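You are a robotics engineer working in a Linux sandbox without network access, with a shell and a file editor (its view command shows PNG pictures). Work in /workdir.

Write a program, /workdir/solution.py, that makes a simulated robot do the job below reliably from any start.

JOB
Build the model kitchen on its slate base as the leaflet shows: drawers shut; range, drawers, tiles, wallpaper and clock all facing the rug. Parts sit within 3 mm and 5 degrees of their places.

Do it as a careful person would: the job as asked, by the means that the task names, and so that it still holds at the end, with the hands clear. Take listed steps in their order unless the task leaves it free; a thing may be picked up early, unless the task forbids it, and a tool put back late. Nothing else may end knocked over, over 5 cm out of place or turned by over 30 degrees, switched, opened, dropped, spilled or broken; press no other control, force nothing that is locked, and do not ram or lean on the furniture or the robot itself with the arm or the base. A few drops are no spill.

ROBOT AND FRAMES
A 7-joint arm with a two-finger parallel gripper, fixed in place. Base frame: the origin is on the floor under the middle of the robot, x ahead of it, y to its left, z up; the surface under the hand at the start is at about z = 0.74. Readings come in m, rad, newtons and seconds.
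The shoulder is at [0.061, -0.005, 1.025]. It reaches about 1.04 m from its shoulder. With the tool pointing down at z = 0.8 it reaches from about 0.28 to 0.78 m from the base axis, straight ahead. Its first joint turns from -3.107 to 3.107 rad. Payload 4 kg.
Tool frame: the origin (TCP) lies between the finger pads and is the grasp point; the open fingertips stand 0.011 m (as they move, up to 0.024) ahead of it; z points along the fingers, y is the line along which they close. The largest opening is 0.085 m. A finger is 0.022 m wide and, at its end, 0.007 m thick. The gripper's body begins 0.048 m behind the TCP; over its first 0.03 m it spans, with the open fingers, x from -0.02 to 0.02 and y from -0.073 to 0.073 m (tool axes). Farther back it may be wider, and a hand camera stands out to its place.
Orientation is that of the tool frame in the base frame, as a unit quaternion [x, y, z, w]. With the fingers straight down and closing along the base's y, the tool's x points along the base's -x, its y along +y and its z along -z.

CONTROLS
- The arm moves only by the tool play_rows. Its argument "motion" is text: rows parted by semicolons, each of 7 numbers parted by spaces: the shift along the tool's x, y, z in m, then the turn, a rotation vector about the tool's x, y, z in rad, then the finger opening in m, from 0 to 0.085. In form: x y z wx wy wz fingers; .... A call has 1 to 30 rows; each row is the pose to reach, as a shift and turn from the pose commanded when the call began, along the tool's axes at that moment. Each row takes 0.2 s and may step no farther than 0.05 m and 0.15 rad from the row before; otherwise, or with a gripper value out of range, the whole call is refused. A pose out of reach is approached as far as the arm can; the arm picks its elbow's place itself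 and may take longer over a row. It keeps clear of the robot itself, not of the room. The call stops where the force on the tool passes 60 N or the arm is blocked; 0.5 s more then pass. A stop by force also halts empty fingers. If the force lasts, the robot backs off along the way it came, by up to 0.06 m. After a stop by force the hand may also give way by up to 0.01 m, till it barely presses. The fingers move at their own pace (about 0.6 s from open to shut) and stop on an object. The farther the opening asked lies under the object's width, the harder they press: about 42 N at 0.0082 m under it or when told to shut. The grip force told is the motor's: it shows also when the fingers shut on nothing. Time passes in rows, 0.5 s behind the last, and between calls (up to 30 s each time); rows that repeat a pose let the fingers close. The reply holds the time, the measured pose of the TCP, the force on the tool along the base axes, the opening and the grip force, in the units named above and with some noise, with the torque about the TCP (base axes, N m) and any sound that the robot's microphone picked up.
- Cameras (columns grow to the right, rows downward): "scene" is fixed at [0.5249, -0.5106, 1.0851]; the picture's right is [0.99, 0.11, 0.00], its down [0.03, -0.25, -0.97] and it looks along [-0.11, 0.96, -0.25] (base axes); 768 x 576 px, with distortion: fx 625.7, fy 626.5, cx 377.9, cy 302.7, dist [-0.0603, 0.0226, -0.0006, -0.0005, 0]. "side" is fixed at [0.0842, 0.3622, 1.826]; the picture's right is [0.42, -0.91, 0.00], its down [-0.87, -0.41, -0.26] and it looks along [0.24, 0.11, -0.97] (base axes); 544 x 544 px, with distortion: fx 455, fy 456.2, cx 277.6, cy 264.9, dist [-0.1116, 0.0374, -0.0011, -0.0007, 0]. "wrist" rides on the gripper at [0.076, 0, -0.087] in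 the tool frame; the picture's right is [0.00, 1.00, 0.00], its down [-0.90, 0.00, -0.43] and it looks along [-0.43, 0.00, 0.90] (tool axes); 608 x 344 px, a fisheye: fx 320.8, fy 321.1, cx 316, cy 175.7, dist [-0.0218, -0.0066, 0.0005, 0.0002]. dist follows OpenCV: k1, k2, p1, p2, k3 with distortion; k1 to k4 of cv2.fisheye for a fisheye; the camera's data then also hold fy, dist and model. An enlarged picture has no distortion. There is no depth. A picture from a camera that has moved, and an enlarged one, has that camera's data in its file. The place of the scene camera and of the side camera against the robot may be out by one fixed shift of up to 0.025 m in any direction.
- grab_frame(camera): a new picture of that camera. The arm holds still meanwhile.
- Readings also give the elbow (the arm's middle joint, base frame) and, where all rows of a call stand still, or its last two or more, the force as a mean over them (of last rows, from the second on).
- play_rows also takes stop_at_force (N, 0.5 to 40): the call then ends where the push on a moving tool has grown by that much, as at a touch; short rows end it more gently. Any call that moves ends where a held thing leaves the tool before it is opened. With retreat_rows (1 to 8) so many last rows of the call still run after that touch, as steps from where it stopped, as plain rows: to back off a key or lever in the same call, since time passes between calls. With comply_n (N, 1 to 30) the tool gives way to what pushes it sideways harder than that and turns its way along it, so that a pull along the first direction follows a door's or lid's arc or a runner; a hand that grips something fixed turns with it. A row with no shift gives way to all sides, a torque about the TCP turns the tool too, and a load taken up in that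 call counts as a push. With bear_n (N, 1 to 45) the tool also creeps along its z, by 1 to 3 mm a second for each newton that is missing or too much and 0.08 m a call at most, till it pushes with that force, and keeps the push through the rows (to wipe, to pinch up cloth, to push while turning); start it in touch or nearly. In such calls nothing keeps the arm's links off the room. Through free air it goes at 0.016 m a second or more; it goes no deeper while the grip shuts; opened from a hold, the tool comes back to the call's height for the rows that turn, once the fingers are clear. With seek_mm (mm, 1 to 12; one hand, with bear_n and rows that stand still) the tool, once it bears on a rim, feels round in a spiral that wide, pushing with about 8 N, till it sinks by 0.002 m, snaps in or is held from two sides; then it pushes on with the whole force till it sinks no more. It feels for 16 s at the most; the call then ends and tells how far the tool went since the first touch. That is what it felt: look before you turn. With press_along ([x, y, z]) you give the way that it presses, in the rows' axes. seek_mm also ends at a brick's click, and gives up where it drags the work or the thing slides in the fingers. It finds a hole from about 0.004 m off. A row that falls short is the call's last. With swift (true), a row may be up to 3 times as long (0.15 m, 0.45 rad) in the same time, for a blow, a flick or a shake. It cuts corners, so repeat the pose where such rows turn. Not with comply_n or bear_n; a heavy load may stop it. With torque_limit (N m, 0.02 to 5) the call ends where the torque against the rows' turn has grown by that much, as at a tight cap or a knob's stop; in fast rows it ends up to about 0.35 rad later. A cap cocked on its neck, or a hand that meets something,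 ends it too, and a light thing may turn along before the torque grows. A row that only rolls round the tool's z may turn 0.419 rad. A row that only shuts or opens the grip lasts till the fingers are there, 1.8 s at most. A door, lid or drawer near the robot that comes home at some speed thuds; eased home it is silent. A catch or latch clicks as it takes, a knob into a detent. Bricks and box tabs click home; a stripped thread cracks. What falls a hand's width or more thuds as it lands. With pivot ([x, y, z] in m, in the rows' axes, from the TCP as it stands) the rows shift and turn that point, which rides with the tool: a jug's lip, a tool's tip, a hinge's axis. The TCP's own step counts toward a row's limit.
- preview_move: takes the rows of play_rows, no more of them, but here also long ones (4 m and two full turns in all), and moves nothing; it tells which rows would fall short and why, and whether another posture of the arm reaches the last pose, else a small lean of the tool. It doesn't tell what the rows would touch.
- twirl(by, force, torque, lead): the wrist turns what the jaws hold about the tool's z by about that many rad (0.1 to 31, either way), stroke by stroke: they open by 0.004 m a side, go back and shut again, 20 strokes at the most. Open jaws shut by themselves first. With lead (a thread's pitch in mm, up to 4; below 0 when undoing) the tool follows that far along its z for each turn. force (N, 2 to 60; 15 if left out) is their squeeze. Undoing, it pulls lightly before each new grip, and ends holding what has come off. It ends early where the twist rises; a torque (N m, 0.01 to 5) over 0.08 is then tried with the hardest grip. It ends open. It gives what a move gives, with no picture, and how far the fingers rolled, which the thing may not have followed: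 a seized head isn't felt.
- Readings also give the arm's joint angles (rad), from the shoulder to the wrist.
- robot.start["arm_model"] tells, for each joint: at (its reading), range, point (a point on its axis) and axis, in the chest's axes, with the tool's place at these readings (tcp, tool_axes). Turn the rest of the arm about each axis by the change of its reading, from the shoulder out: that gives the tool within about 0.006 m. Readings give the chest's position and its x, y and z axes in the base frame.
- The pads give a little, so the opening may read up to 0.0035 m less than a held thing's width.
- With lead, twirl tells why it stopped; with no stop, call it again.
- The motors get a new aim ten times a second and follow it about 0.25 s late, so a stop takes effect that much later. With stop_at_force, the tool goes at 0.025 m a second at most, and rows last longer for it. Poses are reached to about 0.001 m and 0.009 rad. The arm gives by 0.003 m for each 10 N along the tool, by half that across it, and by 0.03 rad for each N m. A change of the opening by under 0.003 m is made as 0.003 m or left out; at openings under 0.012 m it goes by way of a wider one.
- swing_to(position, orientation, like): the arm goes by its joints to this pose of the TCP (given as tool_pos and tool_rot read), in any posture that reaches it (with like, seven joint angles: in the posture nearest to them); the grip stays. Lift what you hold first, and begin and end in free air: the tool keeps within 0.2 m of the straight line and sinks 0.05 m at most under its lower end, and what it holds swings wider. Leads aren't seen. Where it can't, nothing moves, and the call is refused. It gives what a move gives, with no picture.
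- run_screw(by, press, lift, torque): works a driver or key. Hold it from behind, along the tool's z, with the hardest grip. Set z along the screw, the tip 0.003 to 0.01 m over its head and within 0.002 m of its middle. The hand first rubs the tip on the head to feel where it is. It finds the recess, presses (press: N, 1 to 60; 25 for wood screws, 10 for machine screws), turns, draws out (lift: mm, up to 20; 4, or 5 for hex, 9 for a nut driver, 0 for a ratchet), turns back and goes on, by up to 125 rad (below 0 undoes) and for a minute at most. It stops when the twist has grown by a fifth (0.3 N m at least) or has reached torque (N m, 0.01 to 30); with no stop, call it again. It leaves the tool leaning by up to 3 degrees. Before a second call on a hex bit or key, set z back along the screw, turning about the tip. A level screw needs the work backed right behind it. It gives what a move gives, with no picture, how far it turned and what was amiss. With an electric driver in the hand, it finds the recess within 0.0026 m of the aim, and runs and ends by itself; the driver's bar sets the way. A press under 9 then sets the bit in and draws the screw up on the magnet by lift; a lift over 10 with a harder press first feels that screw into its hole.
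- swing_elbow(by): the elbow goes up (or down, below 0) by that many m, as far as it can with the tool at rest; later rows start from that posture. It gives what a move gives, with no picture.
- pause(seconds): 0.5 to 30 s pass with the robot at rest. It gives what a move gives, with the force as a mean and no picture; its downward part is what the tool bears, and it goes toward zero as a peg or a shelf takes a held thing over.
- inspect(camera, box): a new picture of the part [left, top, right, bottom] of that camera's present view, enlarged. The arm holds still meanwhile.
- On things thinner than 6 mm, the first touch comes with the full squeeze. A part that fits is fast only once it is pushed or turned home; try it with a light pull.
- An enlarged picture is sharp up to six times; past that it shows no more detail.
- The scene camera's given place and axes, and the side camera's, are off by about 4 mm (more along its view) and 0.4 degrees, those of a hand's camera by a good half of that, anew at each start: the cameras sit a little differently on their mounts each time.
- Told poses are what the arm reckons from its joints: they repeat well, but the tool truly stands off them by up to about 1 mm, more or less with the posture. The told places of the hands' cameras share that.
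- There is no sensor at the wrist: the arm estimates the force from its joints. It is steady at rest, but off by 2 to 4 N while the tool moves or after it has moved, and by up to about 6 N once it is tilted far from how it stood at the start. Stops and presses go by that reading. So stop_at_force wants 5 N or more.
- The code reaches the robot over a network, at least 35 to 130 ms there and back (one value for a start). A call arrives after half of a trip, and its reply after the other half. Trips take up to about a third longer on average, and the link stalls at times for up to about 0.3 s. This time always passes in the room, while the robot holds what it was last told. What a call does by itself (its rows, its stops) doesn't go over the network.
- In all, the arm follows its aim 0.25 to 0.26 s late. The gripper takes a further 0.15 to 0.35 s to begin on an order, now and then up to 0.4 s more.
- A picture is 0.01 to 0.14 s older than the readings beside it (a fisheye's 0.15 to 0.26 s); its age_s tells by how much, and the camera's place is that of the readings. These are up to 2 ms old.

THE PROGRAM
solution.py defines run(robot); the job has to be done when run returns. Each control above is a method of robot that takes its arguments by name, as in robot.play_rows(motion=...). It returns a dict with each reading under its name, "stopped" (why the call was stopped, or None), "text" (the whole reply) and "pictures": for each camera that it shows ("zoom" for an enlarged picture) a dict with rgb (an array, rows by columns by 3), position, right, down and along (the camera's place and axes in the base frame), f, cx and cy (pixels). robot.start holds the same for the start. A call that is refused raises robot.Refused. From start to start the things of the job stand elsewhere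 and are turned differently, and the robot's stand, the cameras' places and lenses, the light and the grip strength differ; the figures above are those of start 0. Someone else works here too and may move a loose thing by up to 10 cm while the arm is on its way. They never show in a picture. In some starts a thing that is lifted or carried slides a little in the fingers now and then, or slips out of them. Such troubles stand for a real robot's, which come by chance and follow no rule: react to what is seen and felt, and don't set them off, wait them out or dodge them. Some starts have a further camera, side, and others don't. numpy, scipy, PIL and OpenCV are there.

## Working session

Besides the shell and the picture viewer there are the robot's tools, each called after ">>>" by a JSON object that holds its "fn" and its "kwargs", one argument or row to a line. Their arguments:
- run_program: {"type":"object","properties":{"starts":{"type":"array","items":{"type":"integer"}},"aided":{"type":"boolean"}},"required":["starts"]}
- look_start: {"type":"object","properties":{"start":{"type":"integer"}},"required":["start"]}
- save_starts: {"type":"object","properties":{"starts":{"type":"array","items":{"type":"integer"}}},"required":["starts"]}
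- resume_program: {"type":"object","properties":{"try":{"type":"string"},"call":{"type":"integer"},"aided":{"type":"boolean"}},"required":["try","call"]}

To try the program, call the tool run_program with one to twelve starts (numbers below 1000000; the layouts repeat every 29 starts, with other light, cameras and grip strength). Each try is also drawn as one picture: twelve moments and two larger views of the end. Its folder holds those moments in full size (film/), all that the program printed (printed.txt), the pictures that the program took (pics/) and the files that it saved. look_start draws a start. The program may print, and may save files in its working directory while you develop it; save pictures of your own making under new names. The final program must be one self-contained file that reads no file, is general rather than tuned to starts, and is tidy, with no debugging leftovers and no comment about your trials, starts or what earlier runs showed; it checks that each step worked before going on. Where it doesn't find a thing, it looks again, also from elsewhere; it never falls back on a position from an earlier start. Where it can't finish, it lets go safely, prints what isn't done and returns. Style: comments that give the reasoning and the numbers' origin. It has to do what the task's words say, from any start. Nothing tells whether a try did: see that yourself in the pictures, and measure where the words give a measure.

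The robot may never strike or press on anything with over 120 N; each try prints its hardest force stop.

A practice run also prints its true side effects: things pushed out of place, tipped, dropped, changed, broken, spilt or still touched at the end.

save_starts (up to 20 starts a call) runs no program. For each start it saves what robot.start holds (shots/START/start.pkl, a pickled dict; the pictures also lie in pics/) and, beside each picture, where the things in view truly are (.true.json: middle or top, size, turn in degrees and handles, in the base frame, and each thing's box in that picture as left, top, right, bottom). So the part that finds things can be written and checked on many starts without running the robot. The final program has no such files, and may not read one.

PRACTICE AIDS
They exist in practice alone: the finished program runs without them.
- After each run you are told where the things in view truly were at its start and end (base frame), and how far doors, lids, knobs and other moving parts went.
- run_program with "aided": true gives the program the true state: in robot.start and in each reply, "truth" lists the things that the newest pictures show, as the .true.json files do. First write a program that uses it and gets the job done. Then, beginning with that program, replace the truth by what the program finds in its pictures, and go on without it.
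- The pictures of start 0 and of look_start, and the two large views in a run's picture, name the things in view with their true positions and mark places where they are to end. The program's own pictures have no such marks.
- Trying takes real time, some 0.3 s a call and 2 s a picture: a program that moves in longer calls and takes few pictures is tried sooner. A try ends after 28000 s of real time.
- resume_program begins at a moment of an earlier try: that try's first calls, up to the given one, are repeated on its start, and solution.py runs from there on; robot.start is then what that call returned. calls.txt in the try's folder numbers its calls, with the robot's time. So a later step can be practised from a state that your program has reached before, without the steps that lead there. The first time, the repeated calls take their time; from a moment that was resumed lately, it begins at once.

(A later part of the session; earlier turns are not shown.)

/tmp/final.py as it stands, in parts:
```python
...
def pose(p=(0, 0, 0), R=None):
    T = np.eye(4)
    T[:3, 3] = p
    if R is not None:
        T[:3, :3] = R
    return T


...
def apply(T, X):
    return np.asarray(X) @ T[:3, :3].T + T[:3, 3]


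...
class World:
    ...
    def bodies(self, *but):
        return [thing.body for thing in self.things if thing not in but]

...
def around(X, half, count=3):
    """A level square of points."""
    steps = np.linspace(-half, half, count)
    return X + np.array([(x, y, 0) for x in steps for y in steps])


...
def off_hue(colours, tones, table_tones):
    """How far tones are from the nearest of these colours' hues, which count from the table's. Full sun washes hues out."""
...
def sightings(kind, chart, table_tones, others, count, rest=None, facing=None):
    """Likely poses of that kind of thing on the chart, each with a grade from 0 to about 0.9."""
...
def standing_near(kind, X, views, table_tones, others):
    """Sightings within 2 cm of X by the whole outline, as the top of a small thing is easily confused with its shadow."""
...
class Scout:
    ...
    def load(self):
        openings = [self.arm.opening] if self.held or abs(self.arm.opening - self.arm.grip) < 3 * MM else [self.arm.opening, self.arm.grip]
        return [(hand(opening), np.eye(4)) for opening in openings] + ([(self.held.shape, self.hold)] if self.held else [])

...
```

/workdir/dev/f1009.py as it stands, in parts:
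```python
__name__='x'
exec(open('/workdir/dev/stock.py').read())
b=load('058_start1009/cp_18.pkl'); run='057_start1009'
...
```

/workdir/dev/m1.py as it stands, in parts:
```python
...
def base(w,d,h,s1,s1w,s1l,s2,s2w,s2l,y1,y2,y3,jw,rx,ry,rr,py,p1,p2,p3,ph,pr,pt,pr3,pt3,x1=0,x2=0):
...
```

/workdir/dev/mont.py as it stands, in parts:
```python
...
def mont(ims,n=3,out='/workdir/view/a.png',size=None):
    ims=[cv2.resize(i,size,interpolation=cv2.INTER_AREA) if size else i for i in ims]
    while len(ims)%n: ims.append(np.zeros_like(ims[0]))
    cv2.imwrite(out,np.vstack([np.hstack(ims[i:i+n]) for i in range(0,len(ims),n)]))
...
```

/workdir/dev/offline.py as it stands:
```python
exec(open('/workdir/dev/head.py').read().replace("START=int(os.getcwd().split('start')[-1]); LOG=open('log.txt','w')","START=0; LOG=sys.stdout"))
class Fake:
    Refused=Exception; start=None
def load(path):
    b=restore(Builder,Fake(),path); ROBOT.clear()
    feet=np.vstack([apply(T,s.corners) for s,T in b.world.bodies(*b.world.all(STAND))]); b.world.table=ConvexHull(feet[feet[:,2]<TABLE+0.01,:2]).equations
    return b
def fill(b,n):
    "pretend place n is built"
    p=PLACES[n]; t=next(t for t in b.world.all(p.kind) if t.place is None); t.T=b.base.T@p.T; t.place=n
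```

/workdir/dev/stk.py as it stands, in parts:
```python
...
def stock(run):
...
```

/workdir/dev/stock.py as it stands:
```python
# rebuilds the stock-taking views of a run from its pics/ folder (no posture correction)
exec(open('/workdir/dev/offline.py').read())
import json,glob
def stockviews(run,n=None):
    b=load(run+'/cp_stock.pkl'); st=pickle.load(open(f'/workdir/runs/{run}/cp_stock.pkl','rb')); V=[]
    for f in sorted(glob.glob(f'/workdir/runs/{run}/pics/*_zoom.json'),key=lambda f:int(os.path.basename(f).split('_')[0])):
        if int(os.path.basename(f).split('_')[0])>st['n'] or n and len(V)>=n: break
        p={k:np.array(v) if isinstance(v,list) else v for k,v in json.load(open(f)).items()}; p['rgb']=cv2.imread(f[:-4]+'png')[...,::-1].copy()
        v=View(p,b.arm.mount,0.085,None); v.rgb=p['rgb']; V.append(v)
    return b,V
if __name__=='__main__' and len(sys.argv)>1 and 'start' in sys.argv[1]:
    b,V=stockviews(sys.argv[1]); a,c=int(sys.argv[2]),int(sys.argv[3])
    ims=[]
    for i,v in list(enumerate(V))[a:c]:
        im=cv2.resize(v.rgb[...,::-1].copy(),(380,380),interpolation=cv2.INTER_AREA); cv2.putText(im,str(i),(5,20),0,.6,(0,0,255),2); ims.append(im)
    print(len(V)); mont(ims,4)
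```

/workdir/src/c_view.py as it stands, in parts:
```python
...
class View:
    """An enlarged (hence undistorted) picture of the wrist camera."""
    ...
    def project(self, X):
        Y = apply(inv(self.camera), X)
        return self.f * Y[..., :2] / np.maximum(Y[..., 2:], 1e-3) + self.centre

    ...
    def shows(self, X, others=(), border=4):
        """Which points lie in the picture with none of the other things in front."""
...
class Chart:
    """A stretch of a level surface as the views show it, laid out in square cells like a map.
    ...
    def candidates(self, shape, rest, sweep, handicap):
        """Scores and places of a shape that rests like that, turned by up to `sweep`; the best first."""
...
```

>>> {"fn": "run_program", "kwargs": {
  "starts": [1010,1011,1012,1013,1014,1015,1016,1017,1018,1019]
}}

```text
start 1010: the program ran to its end; ended at 3553 s after 2248 calls; force stops 0; side effects: none; picture: runs/059_start1010/film.png
truly, at the start (base frame, m): model range middle [0.226, 0.494, 0.778], turned -48.0 degrees; model hotplate lid middle [0.017, 0.49, 0.746], turned 98.0 degrees; model hotplate lid middle [0.162, 0.635, 0.746], turned -53.0 degrees; model scone board middle [0.771, 0.155, 0.749], turned -58.0 degrees; model unit carcass middle [0.455, 0.671, 0.776], turned 173.0 degrees; model worktop middle [0.238, 0.273, 0.744], turned 149.0 degrees; model drawer middle [0.571, 0.155, 0.749], turned -138.0 degrees; model drawer middle [0.346, 0.164, 0.749], turned -72.0 degrees; model drawer middle [0.816, 0.232, 0.749], turned 50.0 degrees; model unit carcass middle [0.089, 0.441, 0.776], turned 47.0 degrees; model worktop middle [0.175, 0.397, 0.744], turned 65.0 degrees; model drawer middle [0.47, 0.059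, 0.749], turned -52.0 degrees; model drawer middle [0.622, 0.032, 0.749], turned 51.0 degrees; model drawer middle [0.566, -0.026, 0.749], turned 105.0 degrees; model tile panel middle [0.324, 0.549, 0.81], turned -45.0 degrees; model wallpaper wall middle [0.356, 0.581, 0.843], turned -45.0 degrees
truly, at the end (base frame, m): model range middle [0.406, 0.307, 0.8], turned -45.0 degrees; model hotplate lid middle [0.437, 0.275, 0.84], turned -20.0 degrees; model hotplate lid middle [0.409, 0.303, 0.84], turned -129.0 degrees; model scone board middle [0.376, 0.337, 0.843], turned -89.0 degrees; model unit carcass middle [0.476, 0.24, 0.798], turned -45.0 degrees; model worktop middle [0.474, 0.238, 0.835], turned 135.0 degrees; model drawer middle [0.336, 0.374, 0.78], turned -45.0 degrees; model drawer middle [0.336, 0.374, 0.819], turned -45.0 degrees; model drawer middle [0.473, 0.236, 0.819], turned -45.0 degrees; model unit carcass middle [0.339, 0.377, 0.798], turned -45.0 degrees; model worktop middle [0.337, 0.375, 0.835], turned 134.0 degrees; model drawer middle [0.336, 0.374, 0.799], turned -45.0 degrees; model drawer middle [0.473, 0.236, 0.78], turned -45.0 degrees; model drawer middle [0.473, 0.237, 0.799], turned -45.0 degrees; model tile panel middle [0.427, 0.329, 0.81], turned -45.0 degrees; model wallpaper wall middle [0.441, 0.343, 0.843], turned -45.0 degrees
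Built in: carcass (1 of 20).
Built in: carcass (2 of 20).
Built in: drawer (3 of 20).
Built in: drawer (4 of 20).
Built in: drawer (5 of 20).
Built in: drawer (6 of 20).
Built in: drawer (7 of 20).
Setback: the drawer has been nudged.
Built in: drawer (8 of 20).
Built in: worktop (9 of 20).
Built in: worktop (10 of 20).
Built in: range (11 of 20).
Built in: scone board (12 of 20).
Built in: hotplate lid (13 of 20).
Built in: hotplate lid (14 of 20).
Built in: tile panel (15 of 20).
Built in: mantel (16 of 20).
Setback: the plant has been moved.
Setback: the plant stands beside its place.
Built in: plant (17 of 20).
Setback: the arm stopped (stopped in row 6: the held thing left the tool; the commanded pose is now the measured one).
Built in: vase (18 of 20).
Built in: clock (19 of 20).
Built in: wallpaper wall (20 of 20).

start 1011: the program ran to its end; ended at 2746 s after 1848 calls; force stops 0; side effects: none; picture: runs/059_start1011/film.png
truly, at the start (base frame, m): model range middle [0.32, 0.603, 0.778], turned -41.0 degrees; model hotplate lid middle [0.258, 0.373, 0.746], turned -128.0 degrees; model hotplate lid middle [0.203, 0.722, 0.746], turned 31.0 degrees; model scone board middle [0.609, 0.403, 0.749], turned -174.0 degrees; model unit carcass middle [0.223, 0.58, 0.776], turned -52.0 degrees; model worktop middle [0.111, 0.601, 0.744], turned -116.0 degrees; model drawer middle [0.351, 0.296, 0.749], turned 40.0 degrees; model drawer middle [0.543, 0.103, 0.749], turned -136.0 degrees; model drawer middle [0.72, 0.209, 0.749], turned 40.0 degrees; model unit carcass middle [0.284, 0.527, 0.776], turned -47.0 degrees; model worktop middle [0.215, 0.45, 0.744], turned -143.0 degrees; model drawer middle [0.668, 0.119, 0.749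], turned -88.0 degrees; model drawer middle [0.766, 0.284, 0.749], turned -142.0 degrees; model drawer middle [0.579, 0.247, 0.749], turned -85.0 degrees; model tile panel middle [0.346, 0.692, 0.81], turned -39.0 degrees; model wallpaper wall middle [0.374, 0.726, 0.843], turned -39.0 degrees
truly, at the end (base frame, m): model range middle [0.441, 0.413, 0.8], turned -45.0 degrees; model hotplate lid middle [0.446, 0.408, 0.84], turned -98.0 degrees; model hotplate lid middle [0.473, 0.381, 0.84], turned 76.0 degrees; model scone board middle [0.412, 0.442, 0.843], turned -95.0 degrees; model unit carcass middle [0.375, 0.482, 0.798], turned -45.0 degrees; model worktop middle [0.51, 0.344, 0.835], turned 135.0 degrees; model drawer middle [0.509, 0.343, 0.78], turned -45.0 degrees; model drawer middle [0.372, 0.48, 0.799], turned -45.0 degrees; model drawer middle [0.371, 0.48, 0.819], turned -45.0 degrees; model unit carcass middle [0.511, 0.346, 0.798], turned -45.0 degrees; model worktop middle [0.373, 0.481, 0.835], turned 135.0 degrees; model drawer middle [0.509, 0.343, 0.799], turned -45.0 degrees; model drawer middle [0.509, 0.343, 0.819], turned -45.0 degrees; model drawer middle [0.372, 0.479, 0.78], turned -45.0 degrees; model tile panel middle [0.463, 0.434, 0.81], turned -45.0 degrees; model wallpaper wall middle [0.476, 0.449, 0.843], turned -45.0 degrees
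Built in: carcass (1 of 20).
Built in: carcass (2 of 20).
Built in: drawer (3 of 20).
Built in: drawer (4 of 20).
Setback: the drawer has been moved.
Built in: drawer (5 of 20).
Built in: drawer (6 of 20).
Built in: drawer (7 of 20).
Built in: drawer (8 of 20).
Built in: worktop (9 of 20).
Built in: worktop (10 of 20).
Built in: range (11 of 20).
Built in: scone board (12 of 20).
Built in: hotplate lid (13 of 20).
Built in: hotplate lid (14 of 20).
Built in: tile panel (15 of 20).
Built in: mantel (16 of 20).
Built in: plant (17 of 20).
Built in: vase (18 of 20).
Built in: clock (19 of 20).
Built in: wallpaper wall (20 of 20).

start 1012: the program ran to its end; ended at 2387 s after 1711 calls; force stops 0; side effects: none; picture: runs/059_start1012/film.png
truly, at the start (base frame, m): model range middle [0.269, 0.573, 0.778], turned -45.0 degrees; model hotplate lid middle [0.478, 0.71, 0.746], turned -55.0 degrees; model hotplate lid middle [0.204, 0.399, 0.746], turned 175.0 degrees; model scone board middle [0.77, 0.199, 0.749], turned -114.0 degrees; model unit carcass middle [0.185, 0.565, 0.776], turned -45.0 degrees; model worktop middle [0.104, 0.54, 0.744], turned -25.0 degrees; model drawer middle [0.355, 0.217, 0.749], turned 55.0 degrees; model drawer middle [0.446, 0.142, 0.749], turned -8.0 degrees; model drawer middle [0.569, 0.275, 0.749], turned -165.0 degrees; model unit carcass middle [0.271, 0.296, 0.776], turned -99.0 degrees; model worktop middle [0.241, 0.499, 0.744], turned -37.0 degrees; model drawer middle [0.692, 0.172, 0.749], turned 111.0 degrees; model drawer middle [0.581, 0.15, 0.749], turned 37.0 degrees; model drawer middle [0.694, 0.289, 0.749], turned 10.0 degrees; model tile panel middle [0.268, 0.679, 0.81], turned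 -41.0 degrees; model wallpaper wall middle [0.298, 0.712, 0.843], turned -41.0 degrees
truly, at the end (base frame, m): model range middle [0.406, 0.377, 0.8], turned -46.0 degrees; model hotplate lid middle [0.438, 0.346, 0.84], turned -131.0 degrees; model hotplate lid middle [0.41, 0.373, 0.84], turned -170.0 degrees; model scone board middle [0.376, 0.407, 0.843], turned -10.0 degrees; model unit carcass middle [0.339, 0.447, 0.798], turned -45.0 degrees; model worktop middle [0.337, 0.446, 0.835], turned -45.0 degrees; model drawer middle [0.336, 0.445, 0.819], turned -45.0 degrees; model drawer middle [0.336, 0.445, 0.799], turned -45.0 degrees; model drawer middle [0.474, 0.307, 0.799], turned -45.0 degrees; model unit carcass middle [0.476, 0.31, 0.798], turned -45.0 degrees; model worktop middle [0.475, 0.309, 0.835], turned -45.0 degrees; model drawer middle [0.473, 0.307, 0.819], turned -45.0 degrees; model drawer middle [0.336, 0.445, 0.78], turned -45.0 degrees; model drawer middle [0.473, 0.307, 0.78], turned -45.0 degrees; model tile panel middle [0.428, 0.398, 0.81], turned -45.0 degrees; model wallpaper wall middle [0.442, 0.413, 0.843], turned -45.0 degrees
Built in: carcass (1 of 20).
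Built in: carcass (2 of 20).
Built in: drawer (3 of 20).
Built in: drawer (4 of 20).
Built in: drawer (5 of 20).
Built in: drawer (6 of 20).
Built in: drawer (7 of 20).
Built in: drawer (8 of 20).
Built in: worktop (9 of 20).
Built in: worktop (10 of 20).
Built in: range (11 of 20).
Built in: scone board (12 of 20).
Built in: hotplate lid (13 of 20).
Built in: hotplate lid (14 of 20).
Built in: tile panel (15 of 20).
Built in: mantel (16 of 20).
Built in: plant (17 of 20).
Built in: vase (18 of 20).
Built in: clock (19 of 20).
Built in: wallpaper wall (20 of 20).

start 1013: the program ran to its end; ended at 2818 s after 1877 calls; force stops 0; side effects: none; picture: runs/059_start1013/film.png
truly, at the start (base frame, m): model range middle [0.58, 0.384, 0.778], turned -102.0 degrees; model hotplate lid middle [0.425, 0.56, 0.746], turned -165.0 degrees; model hotplate lid middle [0.398, 0.375, 0.746], turned 150.0 degrees; model scone board middle [0.688, -0.062, 0.749], turned -97.0 degrees; model unit carcass middle [0.399, 0.463, 0.776], turned 103.0 degrees; model worktop middle [0.478, 0.355, 0.744], turned 43.0 degrees; model drawer middle [0.429, -0.061, 0.749], turned -147.0 degrees; model drawer middle [0.605, -0.14, 0.749], turned 95.0 degrees; model drawer middle [0.617, -0.061, 0.749], turned -33.0 degrees; model unit carcass middle [0.833, 0.342, 0.776], turned 116.0 degrees; model worktop middle [0.384, 0.212, 0.744], turned 5.0 degrees; model drawer middle [0.53, -0.253, 0.749], turned -7.0 degrees; model drawer middle [0.409, 0.033, 0.749], turned -165.0 degrees; model drawer middle [0.479, -0.148, 0.749], turned 38.0 degrees; model tile panel middle [0.671, 0.385, 0.81], turned -90.0 degrees; model wallpaper wall middle [0.716, 0.385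, 0.843], turned -90.0 degrees
truly, at the end (base frame, m): model range middle [0.554, 0.13, 0.8], turned -90.0 degrees; model hotplate lid middle [0.554, 0.124, 0.84], turned 180.0 degrees; model hotplate lid middle [0.554, 0.086, 0.84], turned 179.0 degrees; model scone board middle [0.554, 0.173, 0.843], turned 8.0 degrees; model unit carcass middle [0.556, 0.226, 0.798], turned -90.0 degrees; model worktop middle [0.554, 0.227, 0.835], turned 90.0 degrees; model drawer middle [0.552, 0.227, 0.819], turned -90.0 degrees; model drawer middle [0.552, 0.034, 0.819], turned -90.0 degrees; model drawer middle [0.552, 0.034, 0.799], turned -90.0 degrees; model unit carcass middle [0.556, 0.034, 0.798], turned -90.0 degrees; model worktop middle [0.554, 0.033, 0.835], turned -90.0 degrees; model drawer middle [0.552, 0.227, 0.78], turned -90.0 degrees; model drawer middle [0.552, 0.034, 0.78], turned -90.0 degrees; model drawer middle [0.552, 0.227, 0.799], turned -90.0 degrees; model tile panel middle [0.584, 0.129, 0.81], turned -90.0 degrees; model wallpaper wall middle [0.604, 0.129, 0.843], turned -90.0 degrees
Built in: carcass (1 of 20).
Built in: carcass (2 of 20).
Built in: drawer (3 of 20).
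Built in: drawer (4 of 20).
Built in: drawer (5 of 20).
Built in: drawer (6 of 20).
Built in: drawer (7 of 20).
Built in: drawer (8 of 20).
Built in: worktop (9 of 20).
Setback: the worktop has been moved.
Built in: worktop (10 of 20).
Built in: range (11 of 20).
Built in: scone board (12 of 20).
Built in: hotplate lid (13 of 20).
Built in: hotplate lid (14 of 20).
Built in: tile panel (15 of 20).
Built in: mantel (16 of 20).
Built in: plant (17 of 20).
Built in: vase (18 of 20).
Built in: clock (19 of 20).
Built in: wallpaper wall (20 of 20).

start 1014: the program ran to its end; ended at 2373 s after 1643 calls; force stops 0; side effects: none; picture: runs/059_start1014/film.png
truly, at the start (base frame, m): model range middle [0.264, 0.696, 0.778], turned -47.0 degrees; model hotplate lid middle [0.05, 0.755, 0.746], turned 148.0 degrees; model hotplate lid middle [0.17, 0.461, 0.746], turned 108.0 degrees; model scone board middle [0.556, 0.391, 0.749], turned -132.0 degrees; model unit carcass middle [0.208, 0.64, 0.776], turned -44.0 degrees; model worktop middle [0.059, 0.585, 0.744], turned -58.0 degrees; model drawer middle [0.244, 0.403, 0.749], turned -57.0 degrees; model drawer middle [0.35, 0.293, 0.749], turned -40.0 degrees; model drawer middle [0.696, 0.266, 0.749], turned -152.0 degrees; model unit carcass middle [0.182, 0.559, 0.776], turned 159.0 degrees; model worktop middle [0.005, 0.681, 0.744], turned -94.0 degrees; model drawer middle [0.489, 0.206, 0.749], turned -2.0 degrees; model drawer middle [0.623, 0.346, 0.749], turned -24.0 degrees; model drawer middle [0.563, 0.128, 0.749], turned -161.0 degrees; model tile panel middle [0.309, 0.786, 0.81], turned -35.0 degrees; model wallpaper wall middle [0.334, 0.823, 0.843], turned -35.0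 degrees
truly, at the end (base frame, m): model range middle [0.371, 0.483, 0.8], turned -45.0 degrees; model hotplate lid middle [0.402, 0.451, 0.84], turned 162.0 degrees; model hotplate lid middle [0.375, 0.478, 0.84], turned 124.0 degrees; model scone board middle [0.342, 0.513, 0.843], turned -58.0 degrees; model unit carcass middle [0.303, 0.554, 0.798], turned -45.0 degrees; model worktop middle [0.302, 0.552, 0.835], turned -45.0 degrees; model drawer middle [0.3, 0.551, 0.799], turned -45.0 degrees; model drawer middle [0.301, 0.551, 0.819], turned -45.0 degrees; model drawer middle [0.438, 0.413, 0.819], turned -45.0 degrees; model unit carcass middle [0.44, 0.416, 0.798], turned -45.0 degrees; model worktop middle [0.438, 0.415, 0.835], turned 136.0 degrees; model drawer middle [0.437, 0.413, 0.78], turned -45.0 degrees; model drawer middle [0.3, 0.551, 0.78], turned -45.0 degrees; model drawer middle [0.437, 0.413, 0.799], turned -45.0 degrees; model tile panel middle [0.391, 0.505, 0.81], turned -45.0 degrees; model wallpaper wall middle [0.406, 0.518, 0.843], turned -45.0 degrees
Built in: carcass (1 of 20).
Built in: carcass (2 of 20).
Built in: drawer (3 of 20).
Built in: drawer (4 of 20).
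Built in: drawer (5 of 20).
Built in: drawer (6 of 20).
Built in: drawer (7 of 20).
Built in: drawer (8 of 20).
Setback: the arm stopped (stopped in row 7: the held thing left the tool; the commanded pose is now the measured one).
Built in: worktop (9 of 20).
Built in: worktop (10 of 20).
Built in: range (11 of 20).
Built in: scone board (12 of 20).
Built in: hotplate lid (13 of 20).
Built in: hotplate lid (14 of 20).
Built in: tile panel (15 of 20).
Built in: mantel (16 of 20).
Built in: plant (17 of 20).
Built in: vase (18 of 20).
Built in: clock (19 of 20).
Built in: wallpaper wall (20 of 20).

start 1015: the program ran to its end; ended at 2607 s after 1898 calls; force stops 0; side effects: none; picture: runs/059_start1015/film.png
truly, at the start (base frame, m): model range middle [0.253, 0.615, 0.778], turned -35.0 degrees; model hotplate lid middle [0.015, 0.649, 0.746], turned 38.0 degrees; model hotplate lid middle [0.074, 0.616, 0.746], turned 36.0 degrees; model scone board middle [0.518, 0.253, 0.749], turned -68.0 degrees; model unit carcass middle [0.241, 0.397, 0.776], turned -46.0 degrees; model worktop middle [0.138, 0.57, 0.744], turned -47.0 degrees; model drawer middle [0.59, 0.284, 0.749], turned 74.0 degrees; model drawer middle [0.618, 0.111, 0.749], turned 102.0 degrees; model drawer middle [0.42, 0.243, 0.749], turned 126.0 degrees; model unit carcass middle [0.111, 0.703, 0.776], turned -15.0 degrees; model worktop middle [0.187, 0.502, 0.744], turned -49.0 degrees; model drawer middle [0.349, 0.29, 0.749], turned 132.0 degrees; model drawer middle [0.674, 0.328, 0.749], turned 104.0 degrees; model drawer middle [0.602, 0.428, 0.749], turned 71.0 degrees; model tile panel middle [0.332, 0.76, 0.81], turned -26.0 degrees; model wallpaper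 wall middle [0.351, 0.8, 0.843], turned -26.0 degrees
truly, at the end (base frame, m): model range middle [0.406, 0.448, 0.8], turned -45.0 degrees; model hotplate lid middle [0.437, 0.416, 0.84], turned 67.0 degrees; model hotplate lid middle [0.41, 0.444, 0.84], turned 36.0 degrees; model scone board middle [0.376, 0.478, 0.843], turned 16.0 degrees; model unit carcass middle [0.339, 0.518, 0.798], turned -45.0 degrees; model worktop middle [0.474, 0.38, 0.835], turned -45.0 degrees; model drawer middle [0.336, 0.515, 0.78], turned -45.0 degrees; model drawer middle [0.473, 0.378, 0.819], turned -45.0 degrees; model drawer middle [0.473, 0.378, 0.799], turned -45.0 degrees; model unit carcass middle [0.476, 0.381, 0.798], turned -45.0 degrees; model worktop middle [0.337, 0.517, 0.835], turned -45.0 degrees; model drawer middle [0.473, 0.379, 0.78], turned -45.0 degrees; model drawer middle [0.336, 0.516, 0.819], turned -45.0 degrees; model drawer middle [0.336, 0.515, 0.799], turned -45.0 degrees; model tile panel middle [0.428, 0.469, 0.81], turned -45.0 degrees; model wallpaper wall middle [0.347, 0.798, 0.843], turned -26.0 degrees
Built in: carcass (1 of 20).
Built in: carcass (2 of 20).
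Built in: drawer (3 of 20).
Built in: drawer (4 of 20).
Built in: drawer (5 of 20).
Built in: drawer (6 of 20).
Built in: drawer (7 of 20).
Built in: drawer (8 of 20).
Built in: worktop (9 of 20).
Built in: worktop (10 of 20).
Built in: range (11 of 20).
Built in: scone board (12 of 20).
Built in: hotplate lid (13 of 20).
Built in: hotplate lid (14 of 20).
Built in: tile panel (15 of 20).
Built in: mantel (16 of 20).
Built in: plant (17 of 20).
Built in: vase (18 of 20).
Setback: the clock is nowhere to be seen.
Setback: the clock is nowhere to be seen.

start 1016: the program ran to its end; ended at 2601 s after 1778 calls; force stops 0; side effects: none; picture: runs/059_start1016/film.png
truly, at the start (base frame, m): model range middle [0.49, 0.638, 0.778], turned -36.0 degrees; model hotplate lid middle [0.115, 0.484, 0.746], turned -29.0 degrees; model hotplate lid middle [0.256, 0.538, 0.746], turned -5.0 degrees; model scone board middle [0.764, -0.015, 0.749], turned 69.0 degrees; model unit carcass middle [0.084, 0.413, 0.776], turned 158.0 degrees; model worktop middle [0.275, 0.305, 0.744], turned 27.0 degrees; model drawer middle [0.415, 0.097, 0.749], turned 52.0 degrees; model drawer middle [0.592, 0.068, 0.749], turned -44.0 degrees; model drawer middle [0.641, 0.124, 0.749], turned -52.0 degrees; model unit carcass middle [0.315, 0.415, 0.776], turned 8.0 degrees; model worktop middle [0.159, 0.347, 0.744], turned -83.0 degrees; model drawer middle [0.544, -0.03, 0.749], turned 177.0 degrees; model drawer middle [0.332, 0.171, 0.749], turned -98.0 degrees; model drawer middle [0.696, 0.039, 0.749], turned -123.0 degrees; model tile panel middle [0.378, 0.501, 0.81], turned -45.0 degrees; model wallpaper wall middle [0.41, 0.533, 0.843], turned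 -45.0 degrees
truly, at the end (base frame, m): model range middle [0.476, 0.236, 0.8], turned -45.0 degrees; model hotplate lid middle [0.481, 0.232, 0.84], turned -134.0 degrees; model hotplate lid middle [0.508, 0.204, 0.84], turned 175.0 degrees; model scone board middle [0.447, 0.266, 0.843], turned 54.0 degrees; model unit carcass middle [0.547, 0.169, 0.798], turned -45.0 degrees; model worktop middle [0.408, 0.305, 0.835], turned -45.0 degrees; model drawer middle [0.543, 0.166, 0.799], turned -45.0 degrees; model drawer middle [0.407, 0.303, 0.799], turned -45.0 degrees; model drawer middle [0.543, 0.166, 0.819], turned -45.0 degrees; model unit carcass middle [0.41, 0.306, 0.798], turned -45.0 degrees; model worktop middle [0.545, 0.167, 0.835], turned -45.0 degrees; model drawer middle [0.543, 0.166, 0.78], turned -45.0 degrees; model drawer middle [0.406, 0.304, 0.819], turned -45.0 degrees; model drawer middle [0.407, 0.303, 0.78], turned -45.0 degrees; model tile panel middle [0.498, 0.257, 0.81], turned -45.0 degrees; model wallpaper wall middle [0.512, 0.272, 0.843], turned -45.0 degrees
Built in: carcass (1 of 20).
Built in: carcass (2 of 20).
Built in: drawer (3 of 20).
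Built in: drawer (4 of 20).
Built in: drawer (5 of 20).
Built in: drawer (6 of 20).
Built in: drawer (7 of 20).
Built in: drawer (8 of 20).
Built in: worktop (9 of 20).
Setback: the arm stopped (stopped in row 9: the held thing left the tool; the commanded pose is now the measured one).
Built in: worktop (10 of 20).
Built in: range (11 of 20).
Built in: scone board (12 of 20).
Built in: hotplate lid (13 of 20).
Built in: hotplate lid (14 of 20).
Built in: tile panel (15 of 20).
Built in: mantel (16 of 20).
Built in: plant (17 of 20).
Built in: vase (18 of 20).
Built in: clock (19 of 20).
Built in: wallpaper wall (20 of 20).

start 1017: the program ran to its end; ended at 2742 s after 1872 calls; force stops 0; side effects: none; picture: runs/059_start1017/film.png
truly, at the start (base frame, m): model range middle [0.24, 0.498, 0.778], turned -42.0 degrees; model hotplate lid middle [0.104, 0.578, 0.746], turned -17.0 degrees; model hotplate lid middle [0.166, 0.646, 0.746], turned 100.0 degrees; model scone board middle [0.773, 0.106, 0.749], turned 61.0 degrees; model unit carcass middle [0.275, 0.285, 0.776], turned -153.0 degrees; model worktop middle [0.216, 0.404, 0.744], turned -7.0 degrees; model drawer middle [0.575, 0.007, 0.749], turned -113.0 degrees; model drawer middle [0.52, 0.135, 0.749], turned -167.0 degrees; model drawer middle [0.629, 0.237, 0.749], turned 150.0 degrees; model unit carcass middle [0.466, 0.686, 0.776], turned 7.0 degrees; model worktop middle [0.149, 0.47, 0.744], turned 48.0 degrees; model drawer middle [0.379, 0.189, 0.749], turned 139.0 degrees; model drawer middle [0.692, 0.115, 0.749], turned -135.0 degrees; model drawer middle [0.737, 0.193, 0.749], turned -147.0 degrees; model tile panel middle [0.327, 0.618, 0.81], turned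 -47.0 degrees; model wallpaper wall middle [0.36, 0.648, 0.843], turned -47.0 degrees
truly, at the end (base frame, m): model range middle [0.441, 0.342, 0.8], turned -45.0 degrees; model hotplate lid middle [0.445, 0.338, 0.84], turned -106.0 degrees; model hotplate lid middle [0.473, 0.311, 0.84], turned -5.0 degrees; model scone board middle [0.412, 0.372, 0.843], turned 30.0 degrees; model unit carcass middle [0.374, 0.412, 0.798], turned -45.0 degrees; model worktop middle [0.373, 0.41, 0.835], turned -45.0 degrees; model drawer middle [0.372, 0.409, 0.78], turned -45.0 degrees; model drawer middle [0.372, 0.409, 0.799], turned -45.0 degrees; model drawer middle [0.371, 0.409, 0.819], turned -45.0 degrees; model unit carcass middle [0.511, 0.275, 0.798], turned -44.0 degrees; model worktop middle [0.509, 0.273, 0.835], turned -45.0 degrees; model drawer middle [0.508, 0.272, 0.819], turned -44.0 degrees; model drawer middle [0.508, 0.272, 0.799], turned -44.0 degrees; model drawer middle [0.508, 0.272, 0.78], turned -44.0 degrees; model tile panel middle [0.463, 0.363, 0.81], turned -45.0 degrees; model wallpaper wall middle [0.476, 0.378, 0.843], turned -45.0 degrees
Built in: carcass (1 of 20).
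Built in: carcass (2 of 20).
Built in: drawer (3 of 20).
Built in: drawer (4 of 20).
Built in: drawer (5 of 20).
Built in: drawer (6 of 20).
Built in: drawer (7 of 20).
Built in: drawer (8 of 20).
Built in: worktop (9 of 20).
Built in: worktop (10 of 20).
Built in: range (11 of 20).
Built in: scone board (12 of 20).
Built in: hotplate lid (13 of 20).
Built in: hotplate lid (14 of 20).
Built in: tile panel (15 of 20).
Built in: mantel (16 of 20).
Built in: plant (17 of 20).
Built in: vase (18 of 20).
Built in: clock (19 of 20).
Built in: wallpaper wall (20 of 20).

start 1018: the program ran to its end; ended at 2493 s after 1759 calls; force stops 0; side effects: none; picture: runs/059_start1018/film.png
truly, at the start (base frame, m): model range middle [0.243, 0.611, 0.778], turned -45.0 degrees; model hotplate lid middle [0.191, 0.514, 0.746], turned -107.0 degrees; model hotplate lid middle [0.177, 0.712, 0.746], turned 141.0 degrees; model scone board middle [0.68, 0.162, 0.749], turned 16.0 degrees; model unit carcass middle [0.036, 0.625, 0.776], turned -74.0 degrees; model worktop middle [0.086, 0.473, 0.744], turned -25.0 degrees; model drawer middle [0.41, 0.183, 0.749], turned 11.0 degrees; model drawer middle [0.495, 0.206, 0.749], turned -40.0 degrees; model drawer middle [0.337, 0.234, 0.749], turned 124.0 degrees; model unit carcass middle [0.141, 0.601, 0.776], turned 173.0 degrees; model worktop middle [0.182, 0.398, 0.744], turned -64.0 degrees; model drawer middle [0.478, 0.127, 0.749], turned -53.0 degrees; model drawer middle [0.548, 0.043, 0.749], turned -128.0 degrees; model drawer middle [0.576, 0.248, 0.749], turned -169.0 degrees; model tile panel middle [0.302, 0.709, 0.81], turned -35.0 degrees; model wallpaper wall middle [0.327, 0.746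, 0.843], turned -35.0 degrees
truly, at the end (base frame, m): model range middle [0.37, 0.413, 0.8], turned -46.0 degrees; model hotplate lid middle [0.375, 0.409, 0.84], turned -107.0 degrees; model hotplate lid middle [0.402, 0.381, 0.84], turned 170.0 degrees; model scone board middle [0.34, 0.443, 0.843], turned 121.0 degrees; model unit carcass middle [0.304, 0.483, 0.798], turned -45.0 degrees; model worktop middle [0.302, 0.481, 0.835], turned -45.0 degrees; model drawer middle [0.438, 0.342, 0.78], turned -45.0 degrees; model drawer middle [0.301, 0.479, 0.819], turned -45.0 degrees; model drawer middle [0.438, 0.343, 0.819], turned -45.0 degrees; model unit carcass middle [0.44, 0.346, 0.798], turned -45.0 degrees; model worktop middle [0.439, 0.344, 0.835], turned -45.0 degrees; model drawer middle [0.437, 0.343, 0.799], turned -45.0 degrees; model drawer middle [0.301, 0.48, 0.78], turned -45.0 degrees; model drawer middle [0.301, 0.48, 0.799], turned -45.0 degrees; model tile panel middle [0.392, 0.434, 0.81], turned -45.0 degrees; model wallpaper wall middle [0.406, 0.449, 0.843], turned -45.0 degrees
Built in: carcass (1 of 20).
Built in: carcass (2 of 20).
Built in: drawer (3 of 20).
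Built in: drawer (4 of 20).
Built in: drawer (5 of 20).
Built in: drawer (6 of 20).
Built in: drawer (7 of 20).
Built in: drawer (8 of 20).
Setback: the worktop has been moved.
Built in: worktop (9 of 20).
Built in: worktop (10 of 20).
Built in: range (11 of 20).
Built in: scone board (12 of 20).
Built in: hotplate lid (13 of 20).
Built in: hotplate lid (14 of 20).
Built in: tile panel (15 of 20).
Built in: mantel (16 of 20).
Built in: plant (17 of 20).
Built in: vase (18 of 20).
Built in: clock (19 of 20).
Built in: wallpaper wall (20 of 20).

start 1019: the program ran to its end; ended at 3173 s after 2213 calls; force stops 0; side effects: none; picture: runs/059_start1019/film.png
truly, at the start (base frame, m): model range middle [0.353, 0.567, 0.778], turned -46.0 degrees; model hotplate lid middle [0.185, 0.539, 0.746], turned -133.0 degrees; model hotplate lid middle [0.231, 0.435, 0.746], turned 75.0 degrees; model scone board middle [0.733, 0.265, 0.749], turned 146.0 degrees; model unit carcass middle [0.267, 0.502, 0.776], turned -12.0 degrees; model worktop middle [0.324, 0.328, 0.744], turned -146.0 degrees; model drawer middle [0.537, 0.152, 0.749], turned -46.0 degrees; model drawer middle [0.378, 0.254, 0.749], turned 89.0 degrees; model drawer middle [0.579, 0.215, 0.749], turned -75.0 degrees; model unit carcass middle [0.474, 0.717, 0.776], turned -117.0 degrees; model worktop middle [0.176, 0.637, 0.744], turned -55.0 degrees; model drawer middle [0.835, 0.215, 0.749], turned 120.0 degrees; model drawer middle [0.762, 0.098, 0.749], turned 141.0 degrees; model drawer middle [0.65, 0.122, 0.749], turned 86.0 degrees; model tile panel middle [0.377, 0.642, 0.81], turned -44.0 degrees; model wallpaper wall middle [0.409, 0.674, 0.843], turned -44.0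 degrees
truly, at the end (base frame, m): model range middle [0.477, 0.377, 0.8], turned -45.0 degrees; model hotplate lid middle [0.481, 0.373, 0.84], turned 151.0 degrees; model hotplate lid middle [0.509, 0.345, 0.84], turned -30.0 degrees; model scone board middle [0.447, 0.407, 0.843], turned 120.0 degrees; model unit carcass middle [0.41, 0.447, 0.798], turned -45.0 degrees; model worktop middle [0.408, 0.445, 0.835], turned -45.0 degrees; model drawer middle [0.407, 0.444, 0.78], turned -45.0 degrees; model drawer middle [0.544, 0.307, 0.78], turned -45.0 degrees; model drawer middle [0.543, 0.308, 0.799], turned -45.0 degrees; model unit carcass middle [0.547, 0.31, 0.798], turned -45.0 degrees; model worktop middle [0.545, 0.308, 0.835], turned -45.0 degrees; model drawer middle [0.544, 0.307, 0.819], turned -45.0 degrees; model drawer middle [0.407, 0.445, 0.799], turned -45.0 degrees; model drawer middle [0.407, 0.444, 0.819], turned -45.0 degrees; model tile panel middle [0.498, 0.398, 0.81], turned -45.0 degrees; model wallpaper wall middle [0.512, 0.413, 0.843], turned -45.0 degrees
Built in: carcass (1 of 20).
Built in: carcass (2 of 20).
Built in: drawer (3 of 20).
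Setback: the drawer has been moved.
Built in: drawer (4 of 20).
Built in: drawer (5 of 20).
Built in: drawer (6 of 20).
Setback: the arm stopped (stopped in row 6: the held thing left the tool; the commanded pose is now the measured one).
Built in: drawer (7 of 20).
Built in: drawer (8 of 20).
Setback: the arm stopped (stopped in row 8: the held thing left the tool; the commanded pose is now the measured one).
Setback: the arm stopped (stopped in row 5: the held thing left the tool; the commanded pose is now the measured one).
Built in: worktop (9 of 20).
Setback: the arm stopped (stopped in row 1: the held thing left the tool; the commanded pose is now the measured one).
Built in: worktop (10 of 20).
Built in: range (11 of 20).
Built in: scone board (12 of 20).
Built in: hotplate lid (13 of 20).
Built in: hotplate lid (14 of 20).
Built in: tile panel (15 of 20).
Built in: mantel (16 of 20).
Built in: plant (17 of 20).
Built in: vase (18 of 20).
Built in: clock (19 of 20).
Built in: wallpaper wall (20 of 20).
```

```bash
cd /workdir; grep -c DONE runs/059_*/log.txt | tr '\n' ' ' | sed 's/runs.059_start//g; s/.log.txt//g'; echo; grep -n -i "clock" runs/059_start1015/log.txt | cut -c1-120 | head -40; ls runs/059_start1015/film
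```

```text
1010:1 1011:1 1012:1 1013:1 1014:1 1015:1 1016:1 1017:1 1018:1 1019:1 
55:[464] clock 0.35 -> clock 0.22 [-469.24 -240.5 ]
57:[471] clock 0.34 -> clock 0.23 [-531.81 -222.44]
62:[616] clock 0.60 -> clock 0.38 [ -45.97 -200.45]
65:[630] clock 0.45 -> clock 0.19 [-463.66 -197.31]
688:[2155] === 18 clock
693:[2293] clock 0.44 -> clock 0.26 [-549.98 -197.14]
694:[2311] clock 0.38 -> clock 0.47 [373.87   5.9 ]
695:[2321] clock 0.34 -> clock 0.41 [356.39   2.77]
696:[2337] clock 0.34 -> clock 0.24 [-432.8  -205.48]
697:[2337] TROUBLE the clock is nowhere to be seen
698:[2341] === 18 clock
703:[2472] clock 0.57 -> clock 0.22 [-424.73 -239.57]
705:[2480] clock 0.51 -> clock 0.29 [-531.03 -225.17]
706:[2480] TROUBLE the clock is nowhere to be seen
707:[2483] === 18 clock
711:[2601] TROUBLE the clock is nowhere to be seen
721:<run_path>.Trouble: the clock is nowhere to be seen
00_0s.png
01_52s.png
02_135s.png
03_216s.png
04_351s.png
05_686s.png
06_844s.png
07_1155s.png
08_1421s.png
09_1752s.png
10_2397s.png
11_2607s.png
```

View /workdir/runs/059_start1015/film/00_0s.png

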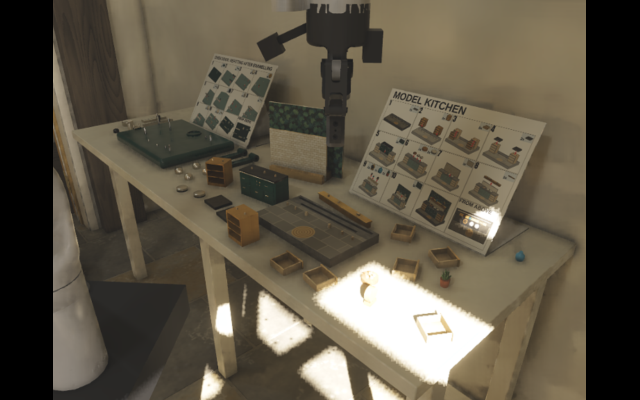

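```bash
cd /workdir; cat > dev/ck4.py <<'E'
__name__='x'
exec(open('/workdir/dev/stock.py').read())
run='059_start1015'; b=load(run+'/cp_17.pkl'); X=apply(b.base.T,(0.264,-0.0964,-BASE_HEIGHT+0.015))
F=sorted(glob.glob(f'/workdir/runs/{run}/pics/*_zoom.json'),key=lambda f:int(os.path.basename(f).split('_')[0]))
def V(k):
    f=F[k]; p={k:np.array(v) if isinstance(v,list) else v for k,v in json.load(open(f)).items()}; p['rgb']=cv2.imread(f[:-4]+'png')[...,::-1].copy()
    v=View(p,b.arm.mount,0.085,None); v.rgb=p['rgb']; return v
if len(sys.argv)>1:
    ims=[]
    for k in list(range(0,80))+list(range(len(F)-110,len(F))):
        v=V(k)
        if v.shows(X[None],b.world.bodies(),40)[0] and np.linalg.norm(v.eye-X)<0.33:
            u=v.project(X); h=int(0.045*v.f/np.linalg.norm(v.eye-X)); im=cv2.getRectSubPix(v.rgb[...,::-1].copy(),(2*h,2*h),tuple(map(float,u)))
            im=cv2.resize(im,(240,240),interpolation=cv2.INTER_CUBIC); cv2.putText(im,f'{k} {2*h}px',(5,20),0,.6,(0,0,255),2); ims.append(im)
    print(len(F),len(ims)); mont(ims[:3]+ims[-12:],5)
E
python3 dev/ck4.py 1
```

```text
495 13
```

View /workdir/view/a.png

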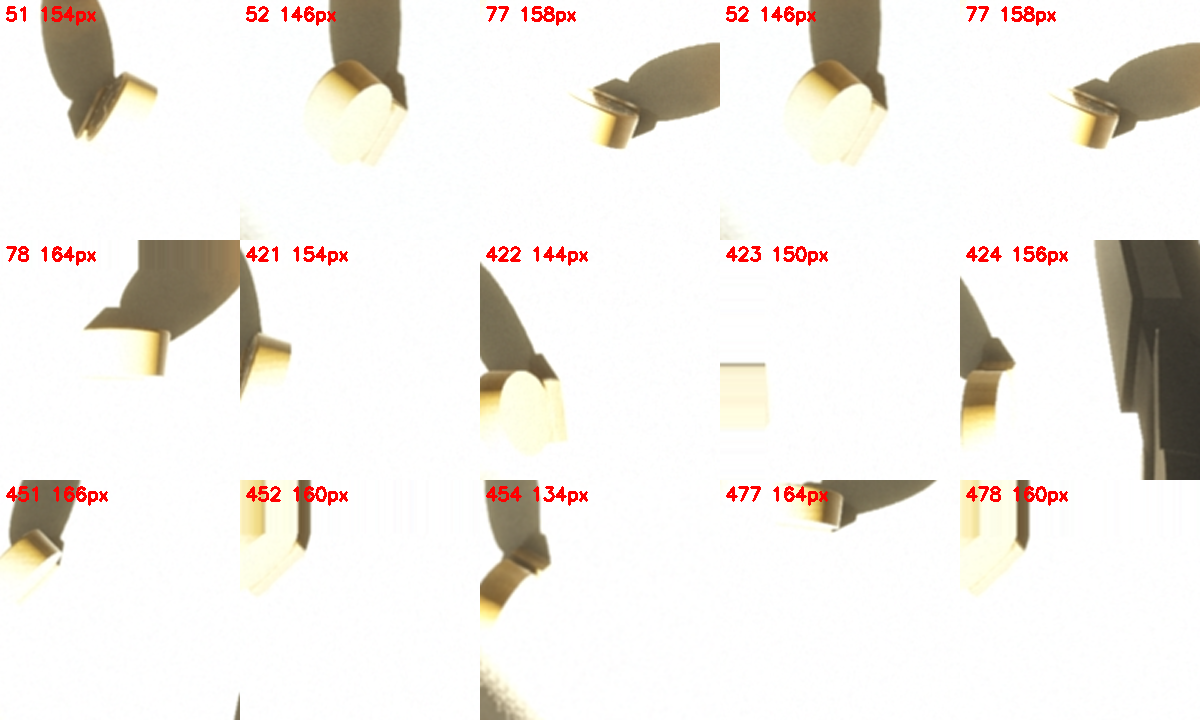

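```bash
cd /workdir; cat > dev/ck5.py <<'E'
exec(open('/workdir/dev/ck4.py').read())
b=load(run+'/cp_17.pkl'); b0=load(run+'/cp_stock.pkl')
for bb,(a,c),guess in ((b0,(48,72),(264,-96)),(b0,(74,98),(264,-96)),(b,(419,443),(225,-125)),(b,(448,472),(225,-125)),(b,(474,495),(225,-125))):
    X=apply(bb.base.T,(guess[0]*MM,guess[1]*MM,-BASE_HEIGHT)); views=[V(k) for k in range(a,c)]; bodies=bb.world.bodies()
    views=[v for v in views if v.f<800 and v.shows(around(X,0.05),(),0).any()]
    chart=Chart(views,pose((X[0]-.1,X[1]-.1,TABLE)),(.2,.2),bodies,1.2*MM)
    tones=cv2.GaussianBlur(np.where(chart.seen[...,None],chart.tones,bb.table_tones),(0,0),3); h=0.6*off_hue(CLOCK.colours,tones,bb.table_tones)
    P=lambda T:tuple(np.round(apply(inv(bb.base.T),T[:3,3])[:2]/MM).astype(int).tolist())
    print(a,len(views),'cand',[(round(float(s),2),P(T)) for s,T in chart.candidates(CLOCK.shape,CLOCK.upright,2*np.pi,h)[:4]])
    print('   sight',[(round(float(g),2),P(T)) for g,T in sightings(CLOCK,chart,bb.table_tones,bodies,4)])
    print('   near',sorted([(round(float(g),2),P(T)) for g,T in standing_near(CLOCK,X,views,bb.table_tones,bodies)])[::-1][:2])
E
python3 dev/ck5.py; sed -n '44,66p' runs/059_start1015/log.txt | cut -c1-100
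```

```text
48 8 cand [(0.37, (319, -164)), (0.45, (353, -57)), (0.34, (188, -44)), (0.31, (263, -165))]
   sight [(0.32, (264, -166)), (0.31, (318, -164)), (0.31, (187, -44)), (0.21, (351, -58))]
   near [(0.48, (262, -97)), (0.47, (263, -97))]
74 7 cand [(0.32, (260, -84)), (0.26, (328, -157)), (0.27, (219, -165)), (0.25, (270, -165))]
   sight [(0.36, (258, -80)), (0.28, (327, -157)), (0.15, (219, -166)), (0.14, (270, -166))]
   near [(0.45, (263, -97)), (0.44, (263, -97))]
419 8 cand [(0.27, (225, -163)), (0.26, (299, -177))]
   sight [(0.31, (227, -163)), (0.15, (300, -177))]
   near [(0.36, (239, -124)), (0.35, (240, -124))]
448 8 cand [(0.3, (214, -162)), (0.28, (241, -165)), (0.28, (315, -163)), (0.26, (178, -38))]
   sight [(0.3, (213, -164)), (0.21, (314, -165)), (0.19, (241, -168)), (0.14, (176, -37))]
   near [(0.43, (240, -124)), (0.41, (240, -125))]
474 8 cand [(0.3, (269, -166)), (0.29, (239, -166)), (0.28, (179, -112)), (0.26, (179, -37))]
   sight [(0.2, (180, -111)), (0.2, (237, -168)), (0.2, (269, -168)), (0.14, (177, -38))]
   near [(0.44, (240, -124)), (0.43, (240, -124))]
[318] nut 0.58 -> nut 0.58 [-478.24  -10.12]
[318] nut 0.52 -> nut 0.52 [-478.15  -70.49]
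[318] nut 0.48 -> nut 0.48 [-540.28  -70.7 ]
[318] nut 0.48 -> nut 0.48 [-540.4   -10.23]
[328]   REPLY out of reach, approached as far as the arm can row 1
[355]   REPLY out of reach, approached as far as the arm can row 1
[380]   REPLY out of reach, approached as far as the arm can row 1
[383]   REPLY out of reach, approached as far as the arm can row 1
[428]   REPLY out of reach, approached as far as the arm can row 1
[457]   REPLY out of reach, approached as far as the arm can row 1
[463]   REPLY out of reach, approached as far as the arm can row 1
[464] clock 0.35 -> clock 0.22 [-469.24 -240.5 ]
[467]   REPLY out of reach, approached as far as the arm can row 1
[471] clock 0.34 -> clock 0.23 [-531.81 -222.44]
[505]   REPLY out of reach, approached as far as the arm can row 1
[513]   REPLY out of reach, approached as far as the arm can row 1
[559]   REPLY out of reach, approached as far as the arm can row 1
[568]   REPLY out of reach, approached as far as the arm can row 1
[616] clock 0.60 -> clock 0.38 [ -45.97 -200.45]
[621]   REPLY out of reach, approached as far as the arm can row 1
[628]   REPLY out of reach, approached as far as the arm can row 1
[630] clock 0.45 -> clock 0.19 [-463.66 -197.31]
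[630] COMPARE ['work 3.5mm 0deg']
```

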